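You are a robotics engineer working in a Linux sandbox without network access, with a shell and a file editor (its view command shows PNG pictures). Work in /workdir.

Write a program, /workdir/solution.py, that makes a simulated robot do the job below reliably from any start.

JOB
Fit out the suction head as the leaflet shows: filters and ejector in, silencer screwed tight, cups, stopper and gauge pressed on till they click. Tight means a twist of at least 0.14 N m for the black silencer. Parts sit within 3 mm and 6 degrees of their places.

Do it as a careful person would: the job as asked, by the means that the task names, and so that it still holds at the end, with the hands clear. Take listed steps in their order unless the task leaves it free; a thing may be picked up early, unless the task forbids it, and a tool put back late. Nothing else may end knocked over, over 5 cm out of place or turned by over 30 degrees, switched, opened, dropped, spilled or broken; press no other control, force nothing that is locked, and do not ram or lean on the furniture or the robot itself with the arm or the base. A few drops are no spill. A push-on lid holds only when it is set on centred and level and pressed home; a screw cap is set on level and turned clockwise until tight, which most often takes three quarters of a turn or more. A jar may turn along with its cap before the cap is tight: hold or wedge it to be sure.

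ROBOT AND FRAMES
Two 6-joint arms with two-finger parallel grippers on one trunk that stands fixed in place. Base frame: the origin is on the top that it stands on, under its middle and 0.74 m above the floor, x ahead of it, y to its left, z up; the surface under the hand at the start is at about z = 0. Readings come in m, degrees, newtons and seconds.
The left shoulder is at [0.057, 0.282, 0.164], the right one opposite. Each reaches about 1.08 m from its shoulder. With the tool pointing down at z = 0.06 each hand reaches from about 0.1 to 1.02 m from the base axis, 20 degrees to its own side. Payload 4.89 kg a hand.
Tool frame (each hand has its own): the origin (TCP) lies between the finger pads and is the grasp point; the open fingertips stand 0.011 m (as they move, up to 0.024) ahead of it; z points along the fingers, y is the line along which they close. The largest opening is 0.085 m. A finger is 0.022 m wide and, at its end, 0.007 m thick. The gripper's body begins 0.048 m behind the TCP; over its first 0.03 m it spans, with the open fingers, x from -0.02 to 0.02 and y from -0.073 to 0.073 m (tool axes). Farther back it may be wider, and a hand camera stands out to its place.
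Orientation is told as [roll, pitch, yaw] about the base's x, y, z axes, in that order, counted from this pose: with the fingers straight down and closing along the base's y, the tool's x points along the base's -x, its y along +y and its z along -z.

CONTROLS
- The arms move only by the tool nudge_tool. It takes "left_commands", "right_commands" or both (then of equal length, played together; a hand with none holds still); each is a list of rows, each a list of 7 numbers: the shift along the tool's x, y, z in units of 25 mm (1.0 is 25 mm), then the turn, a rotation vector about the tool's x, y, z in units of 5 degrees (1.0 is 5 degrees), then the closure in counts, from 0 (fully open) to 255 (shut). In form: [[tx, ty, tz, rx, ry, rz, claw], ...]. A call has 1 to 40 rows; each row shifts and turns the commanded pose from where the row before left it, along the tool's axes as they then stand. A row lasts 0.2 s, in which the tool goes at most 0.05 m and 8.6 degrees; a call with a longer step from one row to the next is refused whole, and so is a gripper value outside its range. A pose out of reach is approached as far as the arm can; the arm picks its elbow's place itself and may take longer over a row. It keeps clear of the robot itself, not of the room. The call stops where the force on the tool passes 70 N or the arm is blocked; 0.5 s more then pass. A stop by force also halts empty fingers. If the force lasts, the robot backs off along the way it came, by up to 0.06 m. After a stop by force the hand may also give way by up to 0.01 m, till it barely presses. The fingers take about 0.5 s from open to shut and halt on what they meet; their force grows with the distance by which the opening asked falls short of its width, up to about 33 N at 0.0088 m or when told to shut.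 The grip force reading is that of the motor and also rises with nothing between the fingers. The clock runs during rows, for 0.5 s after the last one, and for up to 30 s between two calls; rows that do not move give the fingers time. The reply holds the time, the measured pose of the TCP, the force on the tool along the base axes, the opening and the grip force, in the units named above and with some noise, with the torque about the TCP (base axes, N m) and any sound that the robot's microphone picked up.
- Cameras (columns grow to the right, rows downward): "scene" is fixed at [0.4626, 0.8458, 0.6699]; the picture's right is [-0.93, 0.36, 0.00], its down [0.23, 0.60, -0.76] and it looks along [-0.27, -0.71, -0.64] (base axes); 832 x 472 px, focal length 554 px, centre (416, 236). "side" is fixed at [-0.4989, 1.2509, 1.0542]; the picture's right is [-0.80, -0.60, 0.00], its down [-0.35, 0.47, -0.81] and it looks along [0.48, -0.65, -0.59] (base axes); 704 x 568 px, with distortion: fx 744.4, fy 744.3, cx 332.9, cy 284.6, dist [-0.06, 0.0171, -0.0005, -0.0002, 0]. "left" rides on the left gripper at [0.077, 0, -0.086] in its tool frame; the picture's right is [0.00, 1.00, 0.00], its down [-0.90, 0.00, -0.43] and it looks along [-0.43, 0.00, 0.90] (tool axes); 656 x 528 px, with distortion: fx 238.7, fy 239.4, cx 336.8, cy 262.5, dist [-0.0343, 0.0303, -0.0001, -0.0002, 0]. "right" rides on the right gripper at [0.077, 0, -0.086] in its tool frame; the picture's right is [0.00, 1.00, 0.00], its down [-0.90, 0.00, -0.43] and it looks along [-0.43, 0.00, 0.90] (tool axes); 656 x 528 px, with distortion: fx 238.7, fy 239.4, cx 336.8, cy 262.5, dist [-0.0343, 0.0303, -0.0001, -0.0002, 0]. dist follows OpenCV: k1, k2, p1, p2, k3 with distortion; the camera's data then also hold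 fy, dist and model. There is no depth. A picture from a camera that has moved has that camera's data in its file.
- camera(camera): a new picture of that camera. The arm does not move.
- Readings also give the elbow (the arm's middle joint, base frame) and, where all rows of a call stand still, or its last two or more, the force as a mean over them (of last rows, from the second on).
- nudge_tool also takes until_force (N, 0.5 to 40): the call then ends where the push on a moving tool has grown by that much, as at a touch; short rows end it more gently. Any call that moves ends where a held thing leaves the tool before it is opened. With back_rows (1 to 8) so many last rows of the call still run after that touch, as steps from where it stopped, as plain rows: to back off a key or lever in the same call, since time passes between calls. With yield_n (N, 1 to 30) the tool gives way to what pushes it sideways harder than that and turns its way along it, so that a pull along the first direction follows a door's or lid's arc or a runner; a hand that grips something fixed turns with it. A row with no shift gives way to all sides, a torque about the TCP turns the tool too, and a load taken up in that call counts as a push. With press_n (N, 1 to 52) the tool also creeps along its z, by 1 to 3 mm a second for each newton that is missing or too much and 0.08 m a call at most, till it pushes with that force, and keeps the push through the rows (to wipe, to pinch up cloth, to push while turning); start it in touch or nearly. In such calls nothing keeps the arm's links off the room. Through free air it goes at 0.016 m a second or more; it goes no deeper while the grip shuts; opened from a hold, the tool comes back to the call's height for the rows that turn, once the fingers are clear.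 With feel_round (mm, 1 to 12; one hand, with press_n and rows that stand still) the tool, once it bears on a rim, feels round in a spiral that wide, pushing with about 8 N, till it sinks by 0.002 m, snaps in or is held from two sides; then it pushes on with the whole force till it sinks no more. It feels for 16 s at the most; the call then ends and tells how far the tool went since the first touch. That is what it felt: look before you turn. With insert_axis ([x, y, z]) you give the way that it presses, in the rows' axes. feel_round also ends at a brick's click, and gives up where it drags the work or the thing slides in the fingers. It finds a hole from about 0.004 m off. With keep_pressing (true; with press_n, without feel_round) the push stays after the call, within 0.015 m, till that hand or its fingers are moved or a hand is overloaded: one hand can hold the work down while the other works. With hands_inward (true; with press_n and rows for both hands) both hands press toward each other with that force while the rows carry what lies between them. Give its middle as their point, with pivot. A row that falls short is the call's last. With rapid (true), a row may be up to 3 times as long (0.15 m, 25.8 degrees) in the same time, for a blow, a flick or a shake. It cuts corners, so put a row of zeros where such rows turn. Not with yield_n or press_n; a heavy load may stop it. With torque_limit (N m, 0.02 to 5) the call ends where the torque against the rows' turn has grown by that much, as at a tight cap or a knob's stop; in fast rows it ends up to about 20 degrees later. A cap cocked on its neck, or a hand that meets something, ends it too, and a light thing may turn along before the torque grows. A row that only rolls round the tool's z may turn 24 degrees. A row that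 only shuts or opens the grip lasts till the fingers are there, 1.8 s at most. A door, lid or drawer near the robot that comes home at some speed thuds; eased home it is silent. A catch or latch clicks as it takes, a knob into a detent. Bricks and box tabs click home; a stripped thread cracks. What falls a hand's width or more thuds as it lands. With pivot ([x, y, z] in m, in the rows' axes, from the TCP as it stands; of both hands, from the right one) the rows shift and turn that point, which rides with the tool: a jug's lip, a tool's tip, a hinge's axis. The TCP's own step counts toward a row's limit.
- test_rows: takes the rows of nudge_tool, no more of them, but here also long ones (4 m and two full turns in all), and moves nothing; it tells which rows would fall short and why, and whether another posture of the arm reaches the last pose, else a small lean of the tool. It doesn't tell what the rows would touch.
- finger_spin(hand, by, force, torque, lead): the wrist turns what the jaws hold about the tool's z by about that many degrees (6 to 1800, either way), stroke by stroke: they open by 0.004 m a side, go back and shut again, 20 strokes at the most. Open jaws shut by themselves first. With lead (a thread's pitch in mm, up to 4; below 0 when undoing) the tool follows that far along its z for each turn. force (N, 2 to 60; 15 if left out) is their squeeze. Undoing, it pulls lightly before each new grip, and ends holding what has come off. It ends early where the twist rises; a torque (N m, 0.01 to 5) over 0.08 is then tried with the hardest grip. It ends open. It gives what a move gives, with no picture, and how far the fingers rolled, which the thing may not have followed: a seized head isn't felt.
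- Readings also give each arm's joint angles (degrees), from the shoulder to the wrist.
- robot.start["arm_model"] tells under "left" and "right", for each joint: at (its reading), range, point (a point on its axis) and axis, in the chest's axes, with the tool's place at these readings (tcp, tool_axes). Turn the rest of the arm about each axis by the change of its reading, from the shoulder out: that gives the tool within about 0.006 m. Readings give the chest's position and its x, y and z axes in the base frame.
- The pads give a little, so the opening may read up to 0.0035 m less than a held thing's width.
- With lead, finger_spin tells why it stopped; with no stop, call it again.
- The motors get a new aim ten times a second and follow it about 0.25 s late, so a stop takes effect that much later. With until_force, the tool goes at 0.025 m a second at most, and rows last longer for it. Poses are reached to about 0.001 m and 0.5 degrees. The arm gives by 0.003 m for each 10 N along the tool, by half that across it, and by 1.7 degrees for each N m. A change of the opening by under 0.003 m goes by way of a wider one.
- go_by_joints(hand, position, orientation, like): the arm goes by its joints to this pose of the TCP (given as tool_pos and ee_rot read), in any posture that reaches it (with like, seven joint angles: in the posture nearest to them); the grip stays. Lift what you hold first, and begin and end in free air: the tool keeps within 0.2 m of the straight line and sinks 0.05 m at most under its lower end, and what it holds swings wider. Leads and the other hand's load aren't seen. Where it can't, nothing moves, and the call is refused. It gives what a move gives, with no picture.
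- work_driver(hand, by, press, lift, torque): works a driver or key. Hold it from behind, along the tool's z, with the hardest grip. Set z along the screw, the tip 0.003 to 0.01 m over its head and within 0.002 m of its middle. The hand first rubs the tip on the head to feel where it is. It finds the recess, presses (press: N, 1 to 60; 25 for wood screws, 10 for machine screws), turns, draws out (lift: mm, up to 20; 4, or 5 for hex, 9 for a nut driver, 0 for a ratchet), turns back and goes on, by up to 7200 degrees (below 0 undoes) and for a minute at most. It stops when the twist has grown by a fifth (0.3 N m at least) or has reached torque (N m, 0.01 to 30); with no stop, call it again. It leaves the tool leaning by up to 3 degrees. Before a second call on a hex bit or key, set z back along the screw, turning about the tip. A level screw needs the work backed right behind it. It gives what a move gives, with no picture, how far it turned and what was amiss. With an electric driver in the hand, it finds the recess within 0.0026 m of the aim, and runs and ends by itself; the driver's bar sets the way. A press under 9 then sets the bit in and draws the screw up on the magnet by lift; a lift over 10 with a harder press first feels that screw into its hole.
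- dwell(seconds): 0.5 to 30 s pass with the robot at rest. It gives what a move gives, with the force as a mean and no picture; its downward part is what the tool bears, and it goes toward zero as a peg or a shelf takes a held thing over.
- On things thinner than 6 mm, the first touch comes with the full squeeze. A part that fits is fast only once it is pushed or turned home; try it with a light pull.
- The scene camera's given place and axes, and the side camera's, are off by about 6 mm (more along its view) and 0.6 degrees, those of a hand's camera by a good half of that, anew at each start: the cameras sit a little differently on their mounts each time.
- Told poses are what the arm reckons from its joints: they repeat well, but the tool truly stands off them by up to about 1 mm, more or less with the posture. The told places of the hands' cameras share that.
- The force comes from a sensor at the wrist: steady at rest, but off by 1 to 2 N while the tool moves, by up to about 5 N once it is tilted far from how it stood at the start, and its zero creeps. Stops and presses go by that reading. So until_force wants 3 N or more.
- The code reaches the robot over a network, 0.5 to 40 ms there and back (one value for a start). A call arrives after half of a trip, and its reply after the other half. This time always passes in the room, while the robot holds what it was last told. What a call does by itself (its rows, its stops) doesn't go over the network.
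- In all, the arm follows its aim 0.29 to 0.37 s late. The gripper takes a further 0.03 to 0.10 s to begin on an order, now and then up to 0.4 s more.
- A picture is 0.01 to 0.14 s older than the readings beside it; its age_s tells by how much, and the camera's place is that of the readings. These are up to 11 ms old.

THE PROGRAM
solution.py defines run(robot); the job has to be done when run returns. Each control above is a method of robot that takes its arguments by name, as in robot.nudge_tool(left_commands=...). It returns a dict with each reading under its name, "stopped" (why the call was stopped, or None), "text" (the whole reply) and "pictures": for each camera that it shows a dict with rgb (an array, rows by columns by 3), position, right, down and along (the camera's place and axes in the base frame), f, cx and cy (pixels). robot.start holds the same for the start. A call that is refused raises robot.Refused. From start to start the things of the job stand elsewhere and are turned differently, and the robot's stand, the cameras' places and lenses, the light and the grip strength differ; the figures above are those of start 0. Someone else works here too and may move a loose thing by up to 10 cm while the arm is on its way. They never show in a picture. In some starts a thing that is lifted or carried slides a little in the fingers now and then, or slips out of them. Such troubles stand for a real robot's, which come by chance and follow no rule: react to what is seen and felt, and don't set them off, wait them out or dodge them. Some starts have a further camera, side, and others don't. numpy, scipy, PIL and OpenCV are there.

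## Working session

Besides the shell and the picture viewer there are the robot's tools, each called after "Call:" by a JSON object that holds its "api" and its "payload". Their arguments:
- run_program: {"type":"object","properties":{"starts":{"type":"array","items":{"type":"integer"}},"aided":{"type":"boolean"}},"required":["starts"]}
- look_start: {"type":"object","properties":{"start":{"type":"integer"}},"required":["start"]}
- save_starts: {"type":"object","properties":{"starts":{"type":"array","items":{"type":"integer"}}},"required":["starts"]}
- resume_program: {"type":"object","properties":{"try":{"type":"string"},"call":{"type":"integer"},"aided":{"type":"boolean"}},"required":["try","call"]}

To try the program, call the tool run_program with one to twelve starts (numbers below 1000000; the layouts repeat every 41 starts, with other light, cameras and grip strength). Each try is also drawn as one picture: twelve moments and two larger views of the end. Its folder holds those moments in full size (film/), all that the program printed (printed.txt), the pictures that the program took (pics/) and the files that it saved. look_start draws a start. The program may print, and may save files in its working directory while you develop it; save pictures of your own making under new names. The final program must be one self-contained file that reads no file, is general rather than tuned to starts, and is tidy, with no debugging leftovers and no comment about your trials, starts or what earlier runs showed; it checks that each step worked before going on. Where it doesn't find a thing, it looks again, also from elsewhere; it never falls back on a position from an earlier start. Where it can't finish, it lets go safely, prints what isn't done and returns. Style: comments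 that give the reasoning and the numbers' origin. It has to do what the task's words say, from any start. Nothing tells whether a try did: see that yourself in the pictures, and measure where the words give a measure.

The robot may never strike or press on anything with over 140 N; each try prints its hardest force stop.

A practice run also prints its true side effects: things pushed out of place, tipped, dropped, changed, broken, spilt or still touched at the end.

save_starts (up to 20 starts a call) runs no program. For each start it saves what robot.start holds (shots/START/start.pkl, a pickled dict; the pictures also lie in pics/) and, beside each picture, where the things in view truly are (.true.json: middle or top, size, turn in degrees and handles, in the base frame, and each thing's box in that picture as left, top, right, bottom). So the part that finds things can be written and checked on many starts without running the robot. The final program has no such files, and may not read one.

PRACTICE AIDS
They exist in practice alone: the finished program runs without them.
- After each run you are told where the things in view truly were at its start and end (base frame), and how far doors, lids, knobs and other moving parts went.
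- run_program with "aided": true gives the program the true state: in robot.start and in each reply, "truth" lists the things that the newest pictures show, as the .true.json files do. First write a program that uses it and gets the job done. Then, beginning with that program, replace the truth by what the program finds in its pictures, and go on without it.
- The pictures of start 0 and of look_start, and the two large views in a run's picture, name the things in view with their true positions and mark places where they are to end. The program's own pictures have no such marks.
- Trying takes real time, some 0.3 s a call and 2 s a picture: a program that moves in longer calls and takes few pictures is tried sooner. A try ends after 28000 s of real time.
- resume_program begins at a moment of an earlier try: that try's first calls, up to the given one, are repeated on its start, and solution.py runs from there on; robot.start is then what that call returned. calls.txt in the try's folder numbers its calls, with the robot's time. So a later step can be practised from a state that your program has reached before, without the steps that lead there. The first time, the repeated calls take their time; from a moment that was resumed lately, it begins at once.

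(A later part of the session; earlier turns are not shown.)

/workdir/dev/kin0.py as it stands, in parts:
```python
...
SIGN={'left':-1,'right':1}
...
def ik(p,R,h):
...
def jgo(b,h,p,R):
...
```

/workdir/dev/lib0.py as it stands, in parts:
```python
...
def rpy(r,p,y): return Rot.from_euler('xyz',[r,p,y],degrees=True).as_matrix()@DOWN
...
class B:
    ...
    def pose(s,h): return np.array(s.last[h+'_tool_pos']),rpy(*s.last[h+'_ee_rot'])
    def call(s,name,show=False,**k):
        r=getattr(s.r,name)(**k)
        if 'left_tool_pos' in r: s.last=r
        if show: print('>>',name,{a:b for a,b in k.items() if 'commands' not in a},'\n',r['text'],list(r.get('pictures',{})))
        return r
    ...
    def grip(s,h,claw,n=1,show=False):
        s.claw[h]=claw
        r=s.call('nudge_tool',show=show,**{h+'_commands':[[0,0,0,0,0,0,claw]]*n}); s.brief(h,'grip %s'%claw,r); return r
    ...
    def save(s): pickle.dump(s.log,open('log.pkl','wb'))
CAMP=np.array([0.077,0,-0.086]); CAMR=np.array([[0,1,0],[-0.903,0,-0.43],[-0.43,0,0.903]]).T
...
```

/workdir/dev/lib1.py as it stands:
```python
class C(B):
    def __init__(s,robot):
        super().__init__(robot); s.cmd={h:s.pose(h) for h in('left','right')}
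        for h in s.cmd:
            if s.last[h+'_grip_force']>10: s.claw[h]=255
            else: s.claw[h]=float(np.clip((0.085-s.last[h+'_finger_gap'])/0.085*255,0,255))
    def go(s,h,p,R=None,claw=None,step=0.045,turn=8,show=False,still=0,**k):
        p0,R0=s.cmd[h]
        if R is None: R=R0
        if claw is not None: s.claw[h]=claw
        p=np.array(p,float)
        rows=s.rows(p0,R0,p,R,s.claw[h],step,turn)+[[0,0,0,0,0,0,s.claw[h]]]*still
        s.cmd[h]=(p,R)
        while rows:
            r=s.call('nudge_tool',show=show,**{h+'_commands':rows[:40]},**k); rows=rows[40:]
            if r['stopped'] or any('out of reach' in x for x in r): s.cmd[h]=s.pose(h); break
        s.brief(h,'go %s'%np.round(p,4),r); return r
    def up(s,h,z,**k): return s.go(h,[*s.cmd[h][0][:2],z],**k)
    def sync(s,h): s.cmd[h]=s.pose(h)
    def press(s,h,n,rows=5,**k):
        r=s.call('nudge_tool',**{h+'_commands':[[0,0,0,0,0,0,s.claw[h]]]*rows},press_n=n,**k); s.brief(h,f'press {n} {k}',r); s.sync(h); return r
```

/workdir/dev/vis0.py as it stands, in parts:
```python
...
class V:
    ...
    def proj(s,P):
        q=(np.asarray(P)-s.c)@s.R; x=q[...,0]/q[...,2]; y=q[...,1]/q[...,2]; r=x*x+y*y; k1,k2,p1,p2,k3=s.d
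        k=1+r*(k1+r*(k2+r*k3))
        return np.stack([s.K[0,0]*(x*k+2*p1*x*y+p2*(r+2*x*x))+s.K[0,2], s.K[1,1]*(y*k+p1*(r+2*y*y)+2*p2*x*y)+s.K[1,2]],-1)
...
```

View /workdir/pics/a.png

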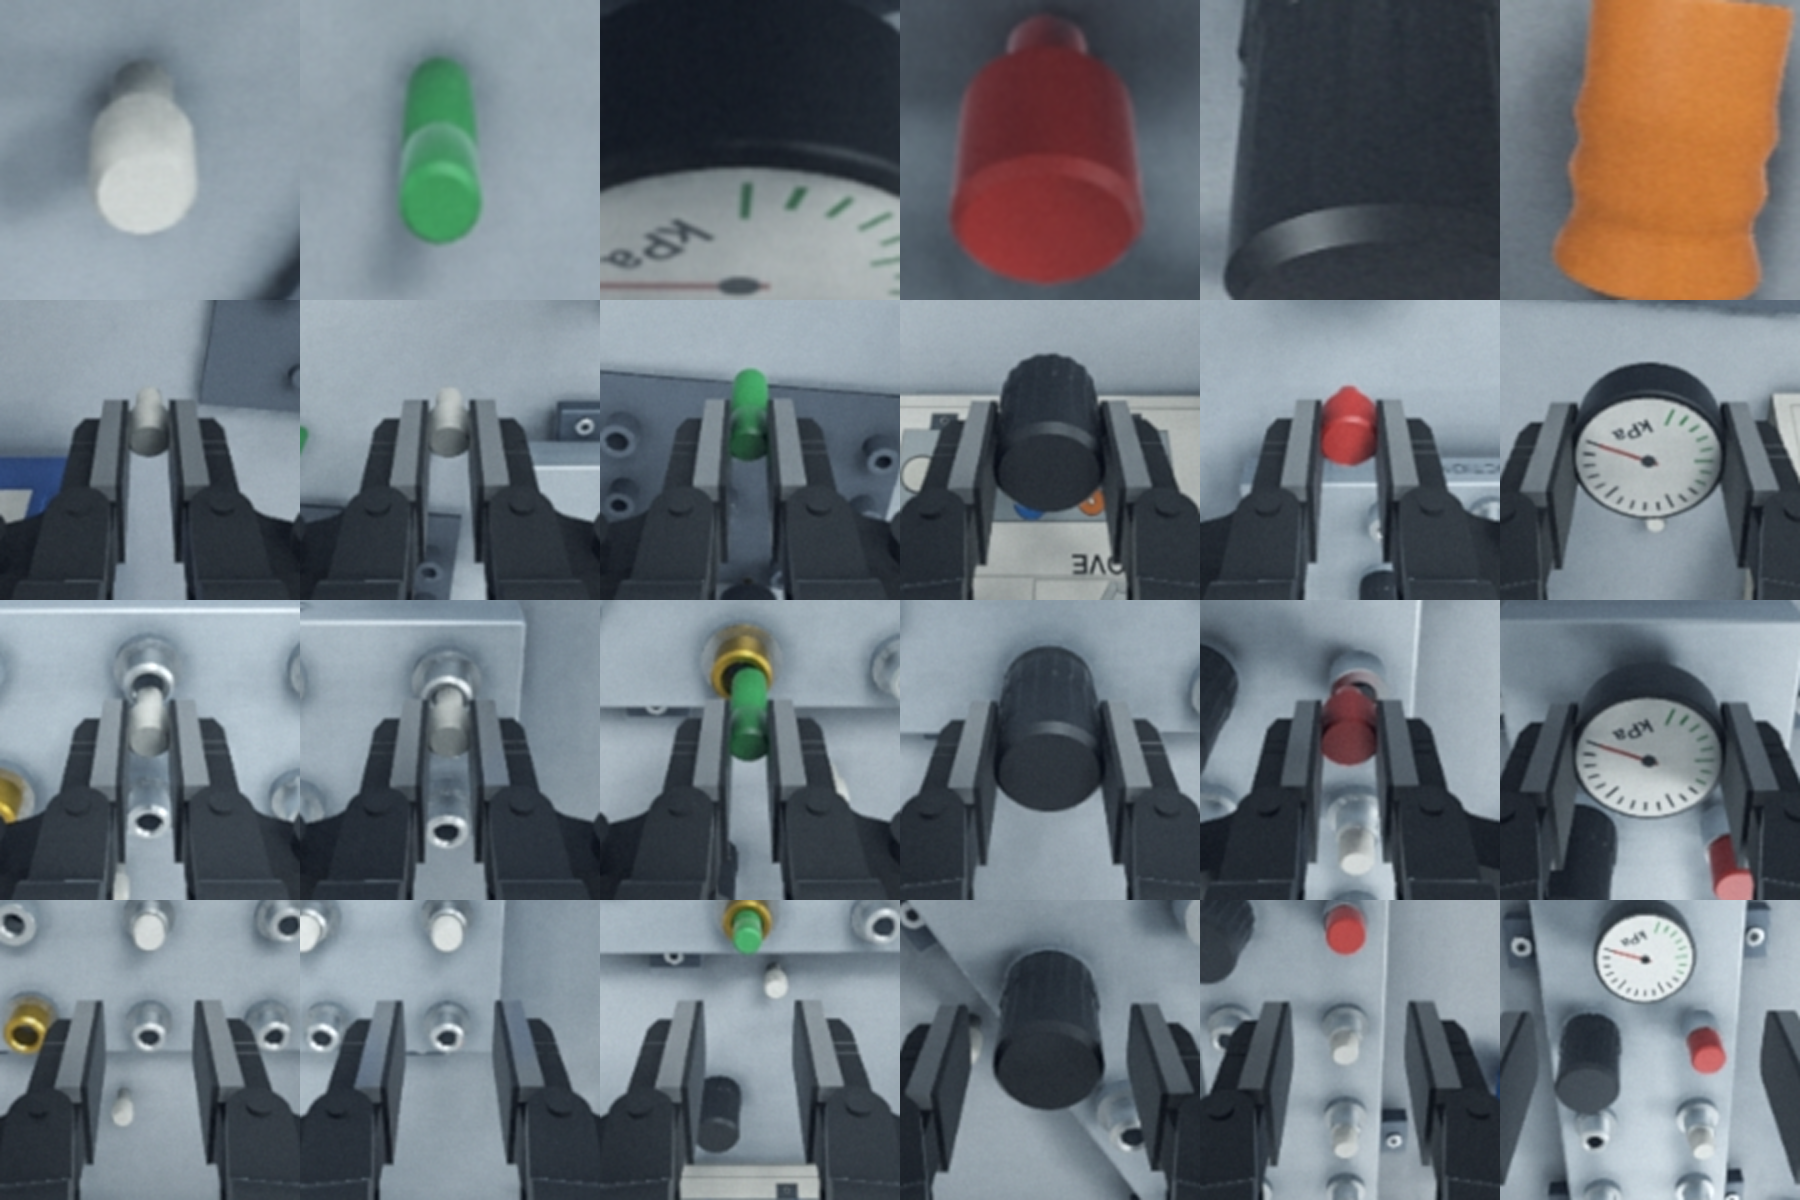

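```bash
cd /workdir; cat > dev/e6.py <<'E'
def run(robot):
    b=C(robot)
    def pic(h,tag):
        b.call('dwell',seconds=0.5); return b.pic(h,tag)
    for h in('left','right'):
        p=b.pose(h)[0]; b.go(h,[p[0]-0.1,p[1],0.36]); jgo(b,h,[0.40,-0.46*SIGN[h],0.30],rpy(0,0,0))
    a=np.array([1,1,0])/2**.5; P=np.array([0.43,0,0.30])
    def hor(roll):
        x=np.array([0,0,-1.]); R=np.c_[x,np.cross(a,x),a]
        return R@Rot.from_rotvec([0,0,np.radians(roll)]).as_matrix()
    RL=rpy(0,0,45)
    def camat(c): return jgo(b,'left',np.array(c)-RL@CAMP,RL)
    jgo(b,'right',P,hor(0))
    camat(P-0.09*a+[0,0,0.27])
    for roll in (0,90,-90):
        if not jgo(b,'right',P,hor(roll)): continue
        for claw in ((0,130,225) if roll==0 else (225,)):
            b.grip('right',claw,3); pic('left',f'gripper {roll} {claw}')
    jgo(b,'right',P,hor(0))
    camat(P+[0,0,0.27])
    for name,xy,z in (('ejector',(0.239,-0.215),0.053),('stopper',(0.139,-0.032),0.044),('silencer',(0.449,-0.03),0.053),('gauge',(0.449,-0.216),0.053)):
        jgo(b,'left',[0.40,0.30,0.34],RL)
        jgo(b,'right',[*xy,0.16],rpy(0,0,0) if name!='stopper' else rpy(0,0,180-10)); b.grip('right',90,2)
        b.up('right',z); b.grip('right',255); b.up('right',0.2); Rp=b.cmd['right'][1]
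        jgo(b,'right',P,hor(0))
        camat(P+0.036*a+[0,0,0.2]); camat(P+0.036*a+[0,0,0.085]); pic('left',name); camat(P+0.075*a+[0,0,0.085]); pic('left',name); camat(P+0.05*a+[0,0,0.2])
        jgo(b,'left',[0.40,0.30,0.34],RL)
        jgo(b,'right',[*xy,0.2],Rp); b.up('right',z+0.0005); b.grip('right',90,3); b.up('right',0.2)
    b.save()
    print('.\n'*1100)
E
cat dev/lib0.py dev/lib1.py dev/kin0.py dev/e6.py > solution.py; python - <<'E'
exec(open('/workdir/solution.py').read())
a=np.array([1,1,0])/2**.5; P=np.array([0.43,0,0.30])
def hor(roll):
    x=np.array([0,0,-1.]); R=np.c_[x,np.cross(a,x),a]
    return R@Rot.from_rotvec([0,0,np.radians(roll)]).as_matrix()
for r in (0,90,-90): print(ik(P,hor(r),'right'))
print(ik(np.array([0.139,-0.032,0.05]),rpy(0,0,170),'right'))
E
```

```text
[ 26.49831783  19.7442033  138.47465297 248.21885627  71.49831783
   0.        ]
[ 26.49831783  19.7442033  138.47465297 248.21885627  71.49831783
  90.        ]
[ 26.49831783  19.7442033  138.47465297 248.21885627  71.49831783
 -90.        ]
[  58.71094413    2.21005664  136.97692808  139.18698472   90.
 -111.28905587]
```

Call:
{"api": "run_program", "payload": {"starts": [0], "aided": true}}

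```text
start 0: the program ran to its end; ended at 161 s after 106 calls; force stops 0; side effects: none; picture: runs/008_start0/film.png
truly, at the start (base frame, m): white filter middle [0.377, -0.366, 0.012], turned 44.0 degrees; white filter middle [0.241, -0.263, 0.012], turned 6.0 degrees; white filter middle [0.589, -0.212, 0.012], turned 54.0 degrees; white filter middle [0.359, 0.003, 0.012], turned -89.0 degrees; white filter middle [0.39, 0.03, 0.012], turned -41.0 degrees; white filter middle [0.151, -0.127, 0.012], turned 39.0 degrees; green ejector cartridge middle [0.239, -0.215, 0.018], turned 24.0 degrees; large suction cup middle [0.15, 0.109, 0.017], turned -3.0 degrees; small suction cup middle [0.354, 0.317, 0.023], turned 43.0 degrees; large suction cup middle [0.29, 0.47, 0.016], turned 61.0 degrees; large suction cup middle [0.166, 0.194, 0.017], turned -17.0 degrees; small suction cup middle [0.457, 0.255, 0.012], turned -124.0 degrees; large suction cup middle [0.499, 0.387, 0.017], turned -168.0 degrees; black silencer middle [0.449, -0.03, 0.019], turned 85.0 degrees; red stopper middle [0.139, -0.032, 0.013], turned 143.0 degrees; vacuum gauge middle [0.449, -0.216, 0.023], turned -67.0 degrees
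truly, at the end (base frame, m): white filter middle [0.377, -0.366, 0.012], turned 44.0 degrees; white filter middle [0.241, -0.263, 0.012], turned 6.0 degrees; white filter middle [0.589, -0.212, 0.012], turned 54.0 degrees; white filter middle [0.359, 0.003, 0.012], turned -89.0 degrees; white filter middle [0.39, 0.03, 0.012], turned -41.0 degrees; white filter middle [0.151, -0.127, 0.012], turned 39.0 degrees; green ejector cartridge middle [0.236, -0.215, 0.018], turned 25.0 degrees; large suction cup middle [0.15, 0.109, 0.017], turned -3.0 degrees; small suction cup middle [0.354, 0.317, 0.023], turned 43.0 degrees; large suction cup middle [0.29, 0.47, 0.016], turned 61.0 degrees; large suction cup middle [0.166, 0.194, 0.017], turned -17.0 degrees; small suction cup middle [0.457, 0.255, 0.012], turned -124.0 degrees; large suction cup middle [0.499, 0.387, 0.017], turned -168.0 degrees; black silencer middle [0.45, -0.03, 0.019], turned 74.0 degrees; red stopper middle [0.141, -0.032, 0.013], turned 144.0 degrees; vacuum gauge middle [0.449, -0.215, 0.023], turned -66.0 degrees
 0.0391 gf 33.5   
159.7 r grip 90 -> [0.4491, -0.2158, 0.0542] [0.1, -0.2, 0.2] F[0.3, -0.6, 0.4] T[0.1, 0.05, -0.01] gap 0.0548 gf 0.1 [0.45, -0.18, 0.2]  
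161.1 r go [ 0.449 -0.216  0.2  ] -> [0.4486, -0.2153, 0.2013] [0.2, -0.3, 0.2] F[0.3, -0.1, -0.3] T[0.04, 0.06, -0.03] gap 0.0548 gf 0.0   
.
.
.
.
.
.
.
.
.
.
.
.
.
.
.
.
.
.
.
.
.
.
.
.
.
.
.
.
.
.
.
.
.
.
.
.
.
.
.
.
.
.
.
.
.
.
.
.
.
.
.
.
.
.
.
.
.
.
.
.
.
.
.
.
.
.
.
.
.
.
.
.
.
.
.
.
.
.
.
.
.
.
.
.
.
.
.
.
.
.
.
.
.
.
.
.
.
.
.
.
.
.
.
.
.
.
.
.
.
.
.
.
.
.
.
.
.
.
.
.
.
.
.
.
.
.
.
.
.
.
.
.
.
.
.
.
.
.
.
.
.
.
.
.
.
.
.
.
.
.
.
.
.
.
.
.
.
.
.
.
.
.
.
.
.
.
.
.
.
.
.
.
.
.
.
.
.
.
.
.
.
.
.
.
.
.
.
.
.
.
.
.
.
.
.
.
.
.
.
.
.
.
.
.
.
.
.
.
.
.
.
.
.
.
.
.
.
.
.
.
.
.
.
.
.
.
.
.
.
.
.
.
.
.
.
.
.
.
.
.
.
.
.
.
.
.
.
.
.
.
.
.
.
.
.
.
.
.
.
.
.
.
.
.
.
.
.
.
.
.
.
.
.
.
.
.
.
.
.
.
.
.
.
.
.
.
.
.
.
.
.
.
.
.
.
.
.
.
.
.
.
.
.
.
.
.
.
.
.
.
.
.
.
.
.
.
.
.
.
.
.
.
.
.
.
.
.
.
.
.
.
.
.
.
.
.
.
.
.
.
.
.
.
.
.
.
.
.
.
.
.
.
.
.
.
.
.
.
.
.
.
.
.
.
.
.
.
.
.
.
.
.
.
.
.
.
.
.
.
.
.
.
.
.
.
.
.
.
.
.
.
.
.
.
.
.
.
.
.
.
.
.
.
.
.
.
.
.
.
.
.
.
.
.
.
.
.
.
.
.
.
.
.
.
.
.
.
.
.
.
.
.
.
.
.
.
.
.
.
.
.
.
.
.
.
.
.
.
.
.
.
.
.
.
.
.
.
.
.
.
.
.
.
.
.
.
.
.
.
.
.
.
.
.
.
.
.
.
.
.
.
.
.
.
.
.
.
.
.
.
.
.
.
.
.
.
.
.
.
.
.
.
.
.
.
.
.
.
.
.
.
.
.
.
.
.
.
.
.
.
.
.
.
.
.
.
.
.
.
.
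.
.
.
.
.
.
.
.
.
.
.
.
.
.
.
.
.
.
.
.
.
.
.
.
.
.
.
.
.
.
.
.
.
.
.
.
.
.
.
.
.
.
.
.
.
.
.
.
.
.
.
.
.
.
.
.
.
.
.
.
.
.
.
.
.
.
.
.
.
.
.
.
.
.
.
.
.
.
.
.
.
.
.
.
.
.
.
.
.
.
.
.
.
.
.
.
.
.
.
.
.
.
.
.
.
.
.
.
.
.
.
.
.
.
.
.
.
.
.
.
.
.
.
.
.
.
.
.
.
.
.
.
.
.
.
.
.
.
.
.
.
.
.
.
.
.
.
.
.
.
.
.
.
.
.
.
.
.
.
.
.
.
.
.
.
.
.
.
.
.
.
.
.
.
.
.
.
.
.
.
.
.
.
.
.
.
.
.
.
.
.
.
.
.
.
.
.
.
.
.
.
.
.
.
.
.
.
.
.
.
.
.
.
.
.
.
.
.
.
.
.
.
.
.
.
.
.
.
.
.
.
.
.
.
.
.
.
.
.
.
.
.
.
.
.
.
.
.
.
.
.
.
.
.
.
.
.
.
.
.
.
.
.
.
.
.
.
.
.
.
.
.
.
.
.
.
.
.
.
.
.
.
.
.
.
.
.
.
.
.
.
.
.
.
.
.
.
.
.
.
.
.
.
.
.
.
.
.
.
.
.
.
.
.
.
.
.
.
.
.
.
.
.
.
.
.
.
.
.
.
.
.
.
.
.
.
.
.
.
.
.
.
.
.
.
.
.
.
.
.
.
.
.
.
.
.
.
.
.
.
.
.
.
.
.
.
.
.
.
.
.
.
.
.
.
.
.
.
.
.
.
.
.
.
.
.
.
.
.
.
.
.
.
.
.
.
.
.
.
.
.
.
.
.
.
.
.
.
.
.
.
.
.
.
.
.
.
.
.
.
.
.
.
.
.
.
.
.
.
.
.
.
.
.
.
.
.
.
.
.
.
.
.
.
.
.
.
.
.
.
.
.
.
.
.
.
.
.
.
.
.
.
.
.
.
.
.
.
.
.
.
.
.
.
.
.
.
.
.
.
.
.
.
.
.
.
.
.
.
.
.
.
.
.
.
.
.
.
.
.
.
.
.
.
.
.
.
.
.
.
.
.
.
.
.
.
.
.
.
.
.
.
.
.
.
.
.
.
.
.
.
.
.
.
.
.
.
.
.
.
.
.
.
.
.
.
.
.
.
.
.
.
.
.
.
.
.
.
.
.
.
.
.
.
.
.
.
.
.
.
```

```bash
cd /workdir; grep -E "SHORT|no ik" runs/008_start0/printed.txt | cut -c1-200; python - <<'E'
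import pickle,cv2,numpy as np,json
exec(open('dev/vis0.py').read()); exec(open('dev/lib0.py').read())
L=pickle.load(open('runs/008_start0/log.pkl','rb'))
def toolview(l,ax,z0,z1,w,res,off=0):
    v=V(l['pic']); p=np.array(l['last']['right_tool_pos']); R=rpy(*l['last']['right_ee_rot'])
    Z,U=np.meshgrid(np.arange(z0,z1,res),np.arange(w,-w,-res))
    P=p+Z[...,None]*R[:,2]+U[...,None]*R[:,ax]+off*R[:,1-ax]
    uv=v.proj(P).astype(np.float32); im=cv2.remap(v.rgb,uv[...,0],uv[...,1],cv2.INTER_CUBIC)[...,::-1].copy()
    im=(255*(im/255.)**0.6).astype(np.uint8)
    g=0.02 if res>0.0003 else 0.005
    for z in np.arange(np.ceil(z0/g)*g,z1,g):
        for u in np.arange(-(w//g)*g,w,g): cv2.circle(im,(int(round((z-z0)/res)),int(round((w-u)/res))),2 if abs(z)<1e-6 or abs(u)<1e-6 else 1,(0,0,255),-1)
    return im
ims=[toolview(l,1 if l['tag'].split()[1]=='0' else 0,-0.30,0.04,0.13,0.0005)[:520,:680] for l in L if l['tag'].startswith('grip')]
print(len(ims)); ims+=[ims[0]*0]*(6-len(ims))
cv2.imwrite('pics/a.png',np.vstack([np.hstack(ims[:3]),np.hstack(ims[3:])]))
ims=[]
for l in L:
    if not l['tag'].startswith('grip'):
        p=np.array(l['last']['right_tool_pos']); R=rpy(*l['last']['right_ee_rot'])
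        t=min(l['truth'],key=lambda t:np.linalg.norm(p-t['centre'])); c=R.T@(t['centre']-p); print(l['tag'],np.round(c*1000,1),t['tilt'],l['last']['right_finger_gap'])
        ims.append(toolview(l,1,0.01,0.06,0.025,0.00011,c[0])[:450,:450])
cv2.imwrite('pics/b.png',np.vstack([np.hstack(ims[0::2]),np.hstack(ims[1::2])]))
E
```

```text
5
ejector [ 2.4  0.1 35.1] 86 0.0107
ejector [ 2.4  0.1 35.2] 86 0.0107
stopper [ 1.3 -0.3 32.1] 89 0.0157
stopper [ 1.3 -0.2 32.2] 89 0.0157
silencer [ 0.2  0.  34.7] 90 0.0281
silencer [ 0.2 -0.7 34.2] 90 0.0281
gauge [ 0.6  0.5 31.5] 90 0.0391
gauge [ 0.6  0.5 31.6] 90 0.0391
```

View /workdir/pics/a.png

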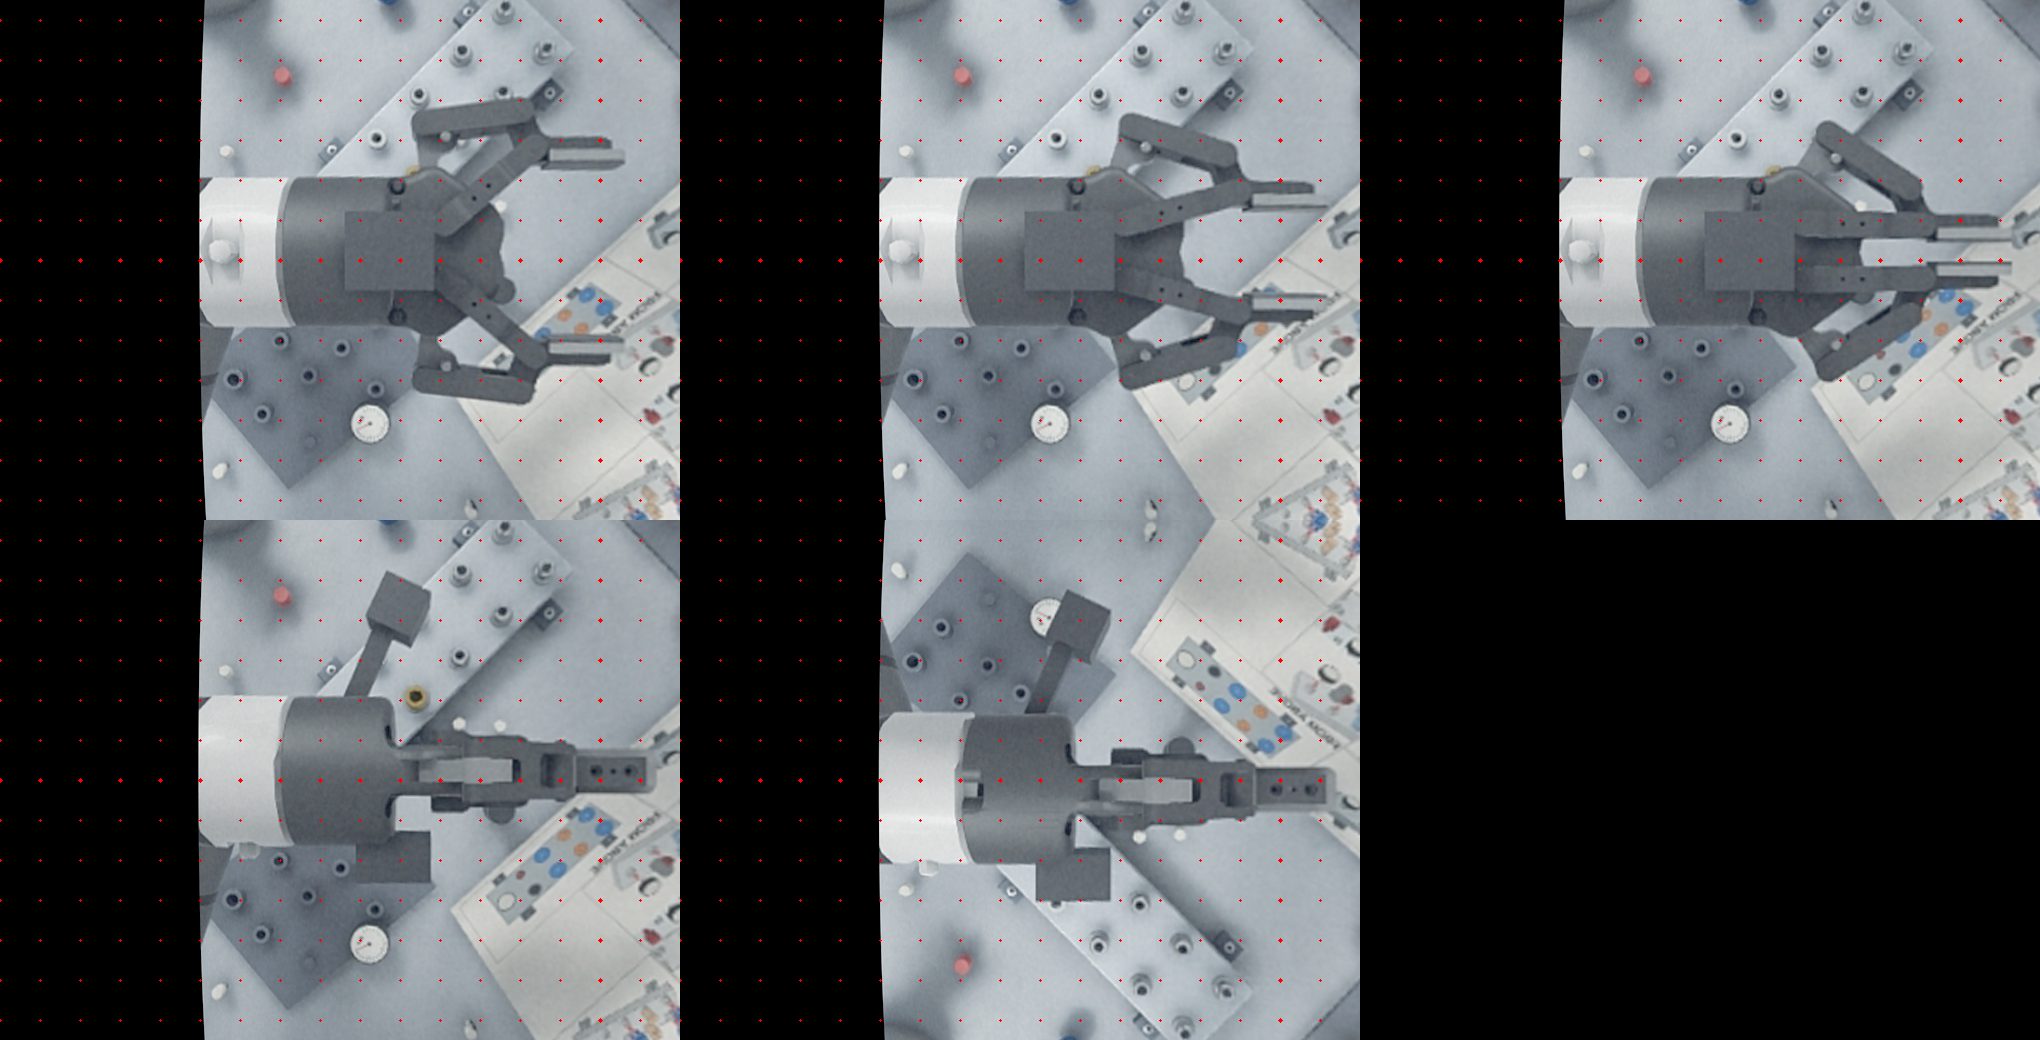

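View /workdir/pics/b.png

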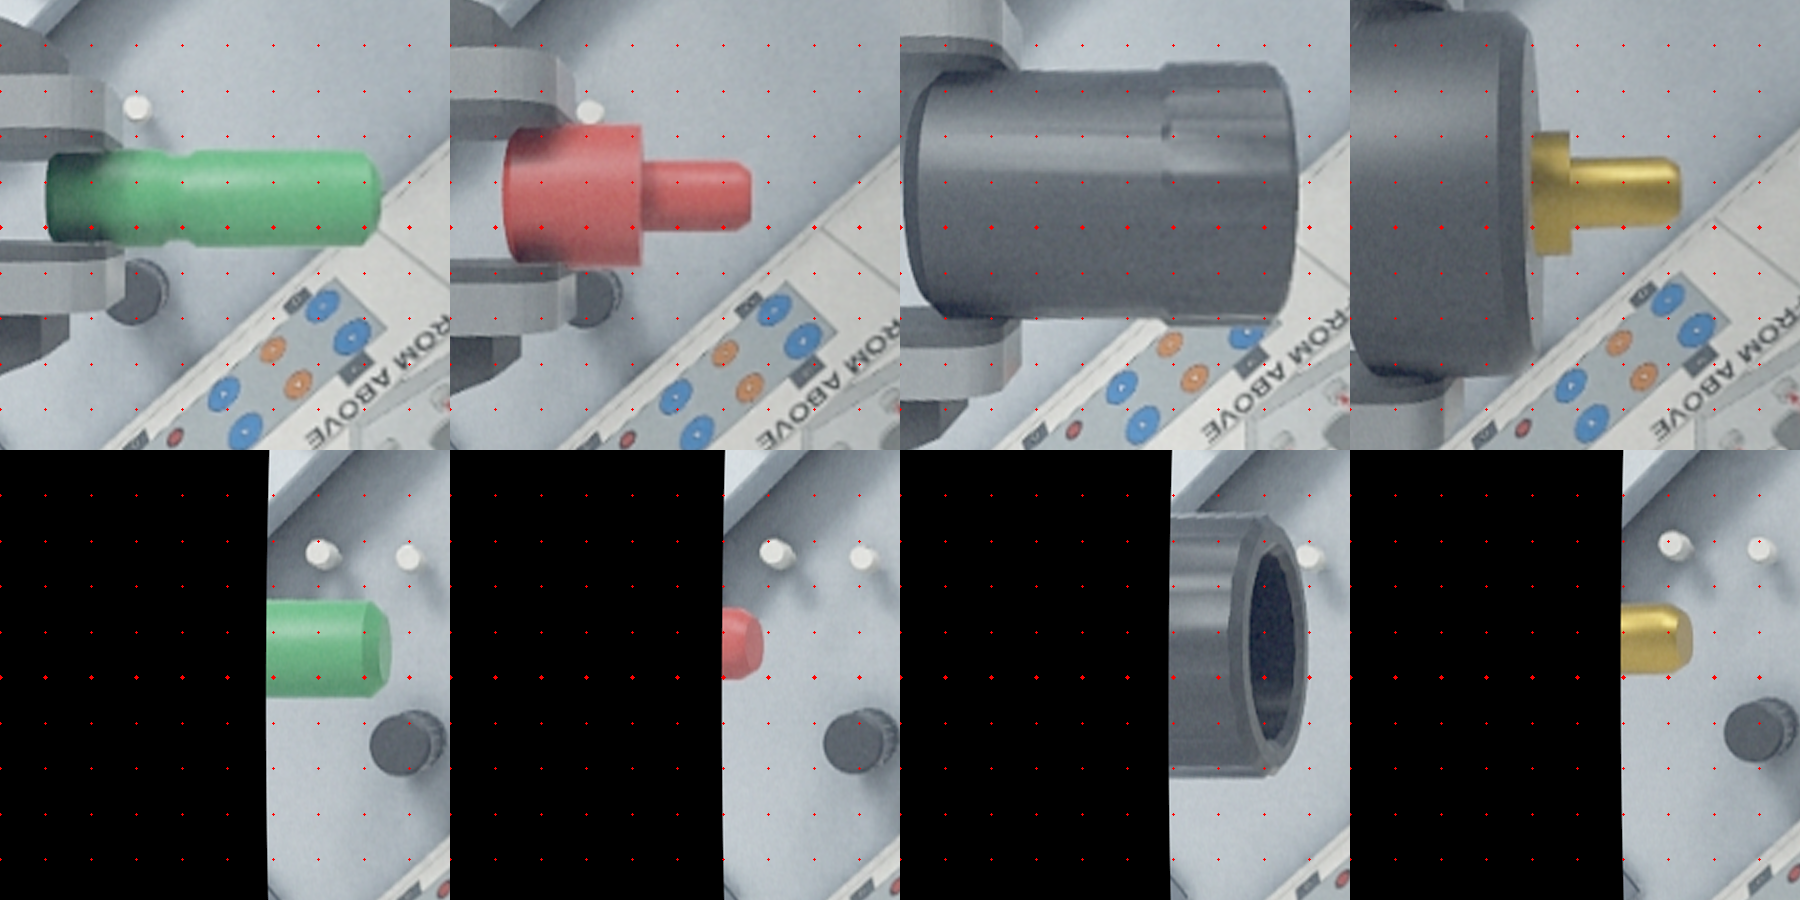

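```bash
cd /workdir; python - <<'E'
import pickle,cv2,numpy as np,json
exec(open('dev/vis0.py').read())
import collections
S=collections.defaultdict(list)
for s in (3,4,9,11,12,15):
    L=pickle.load(open(f'runs/007_start{s}/log.pkl','rb'))
    tab={}
    for l in L:
        im=np.log(l['pic']['rgb'][:250].astype(float)+4); a=im[...,0]-im[...,1]; b=im[...,2]-im[...,1]
        l['tab']=np.array([np.median(a),np.median(b),np.median(im[...,1])]); tab.setdefault(l['cam'],[]).append(l['tab'])
    for c in tab: print(s,c,np.round(np.median(tab[c],0),3),np.round(np.std(tab[c],0),3), np.round(np.ptp(tab[c],axis=0),3))
    for l in L:
        v=V(l['pic']); im=np.log(cv2.GaussianBlur(v.rgb.astype(np.float32),(0,0),0.8)+4)
        for t in l['truth']:
            X=np.array(t['centre']); 
            if t['tilt']>3 or t['size'][0]>0.05: continue
            X[2]=t['foot_top_z'][1]; X[0]+=0.008*(t['size'][0]>0.02)
            if np.linalg.norm(X-v.c)>0.25 or (X-v.c)@v.R[:,2]<0.05: continue
            u=np.round(v.proj(X)).astype(int)
            if 20<u[0]<630 and 20<u[1]<290:
                p=im[u[1],u[0]]; S[t['name']].append(np.array([p[0]-p[1],p[2]-p[1],p[1]])-l['tab'])
for k,v in S.items(): print(k,len(v),np.round(np.percentile(v,[3,20,50,80,97],axis=0).T,2).tolist())
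E
```

```text
3 left [-0.152  0.156  4.963] [0.01  0.009 0.077] [0.036 0.037 0.244]
3 right [-0.148  0.146  5.024] [0.015 0.023 0.163] [0.062 0.089 0.623]
4 left [-0.047  0.037  4.796] [0.01  0.01  0.131] [0.039 0.038 0.46 ]
4 right [-0.174  0.105  4.92 ] [0.016 0.018 0.205] [0.06  0.064 0.637]
9 left [-0.098  0.087  4.883] [0.009 0.01  0.119] [0.033 0.042 0.558]
9 right [-0.061  0.07   4.82 ] [0.011 0.016 0.158] [0.039 0.054 0.566]
11 left [-0.143  0.1    4.92 ] [0.011 0.009 0.08 ] [0.037 0.031 0.26 ]
11 right [-0.128  0.084  4.913] [0.013 0.018 0.179] [0.053 0.063 0.573]
12 left [-0.121  0.115  4.913] [0.012 0.01  0.09 ] [0.039 0.037 0.358]
12 right [-0.043  0.053  4.875] [0.009 0.012 0.114] [0.038 0.039 0.409]
15 left [-0.131  0.173  4.86 ] [0.011 0.018 0.109] [0.038 0.063 0.402]
15 right [-0.112  0.152  4.71 ] [0.017 0.028 0.2  ] [0.073 0.099 0.621]
white filter 151 [[-0.01, 0.06, 0.08, 0.09, 0.11], [-0.13, -0.11, -0.09, -0.07, 0.02], [-0.36, 0.12, 0.28, 0.42, 0.77]]
black silencer 10 [[-0.04, -0.03, -0.02, -0.02, -0.01], [0.02, 0.02, 0.05, 0.06, 0.08], [-1.06, -1.0, -0.86, -0.55, -0.24]]
large suction cup 63 [[-0.81, -0.76, -0.72, -0.49, -0.4], [0.27, 0.32, 0.39, 0.43, 0.45], [-0.47, -0.26, -0.13, -0.04, 0.04]]
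vacuum gauge 18 [[0.06, 0.08, 0.09, 0.11, 0.12], [-0.15, -0.12, -0.11, -0.1, -0.08], [0.21, 0.31, 0.45, 0.62, 0.82]]
small suction cup 16 [[0.43, 0.57, 0.6, 0.61, 0.64], [-0.77, -0.7, -0.66, -0.61, -0.35], [-0.35, -0.29, -0.2, -0.01, 0.09]]
red stopper 17 [[0.54, 0.97, 1.03, 1.07, 1.11], [-0.12, -0.1, -0.08, -0.05, -0.02], [-0.83, -0.73, -0.63, -0.38, -0.2]]
green ejector cartridge 19 [[-0.73, -0.69, -0.66, -0.51, -0.2], [-0.56, -0.55, -0.5, -0.41, -0.15], [-0.38, -0.09, 0.01, 0.27, 0.43]]
```

```bash
cd /workdir; python - <<'E'
import pickle,cv2,numpy as np,json
rows=[]
for s,i in ((4,3),(9,7),(15,6)):
    L=pickle.load(open(f'runs/007_start{s}/log.pkl','rb'))
    rgb=L[i]['pic']['rgb'][:330].astype(np.float32)
    im=np.log(cv2.GaussianBlur(rgb,(0,0),0.8)+4); w=im[...,0]-im[...,2]; w-=np.median(w[:250]); lum=im.mean(2); lum-=np.median(lum[:250])
    g=lambda x,lo,hi:cv2.cvtColor(np.clip((x-lo)/(hi-lo)*255,0,255).astype(np.uint8),cv2.COLOR_GRAY2BGR)
    rows.append(np.hstack([rgb[...,::-1].astype(np.uint8),g(w,-0.1,0.25),g(lum,-1.4,0.6)]))
cv2.imwrite('pics/a.png',np.vstack(rows))
E
```

```text
(no output)
```

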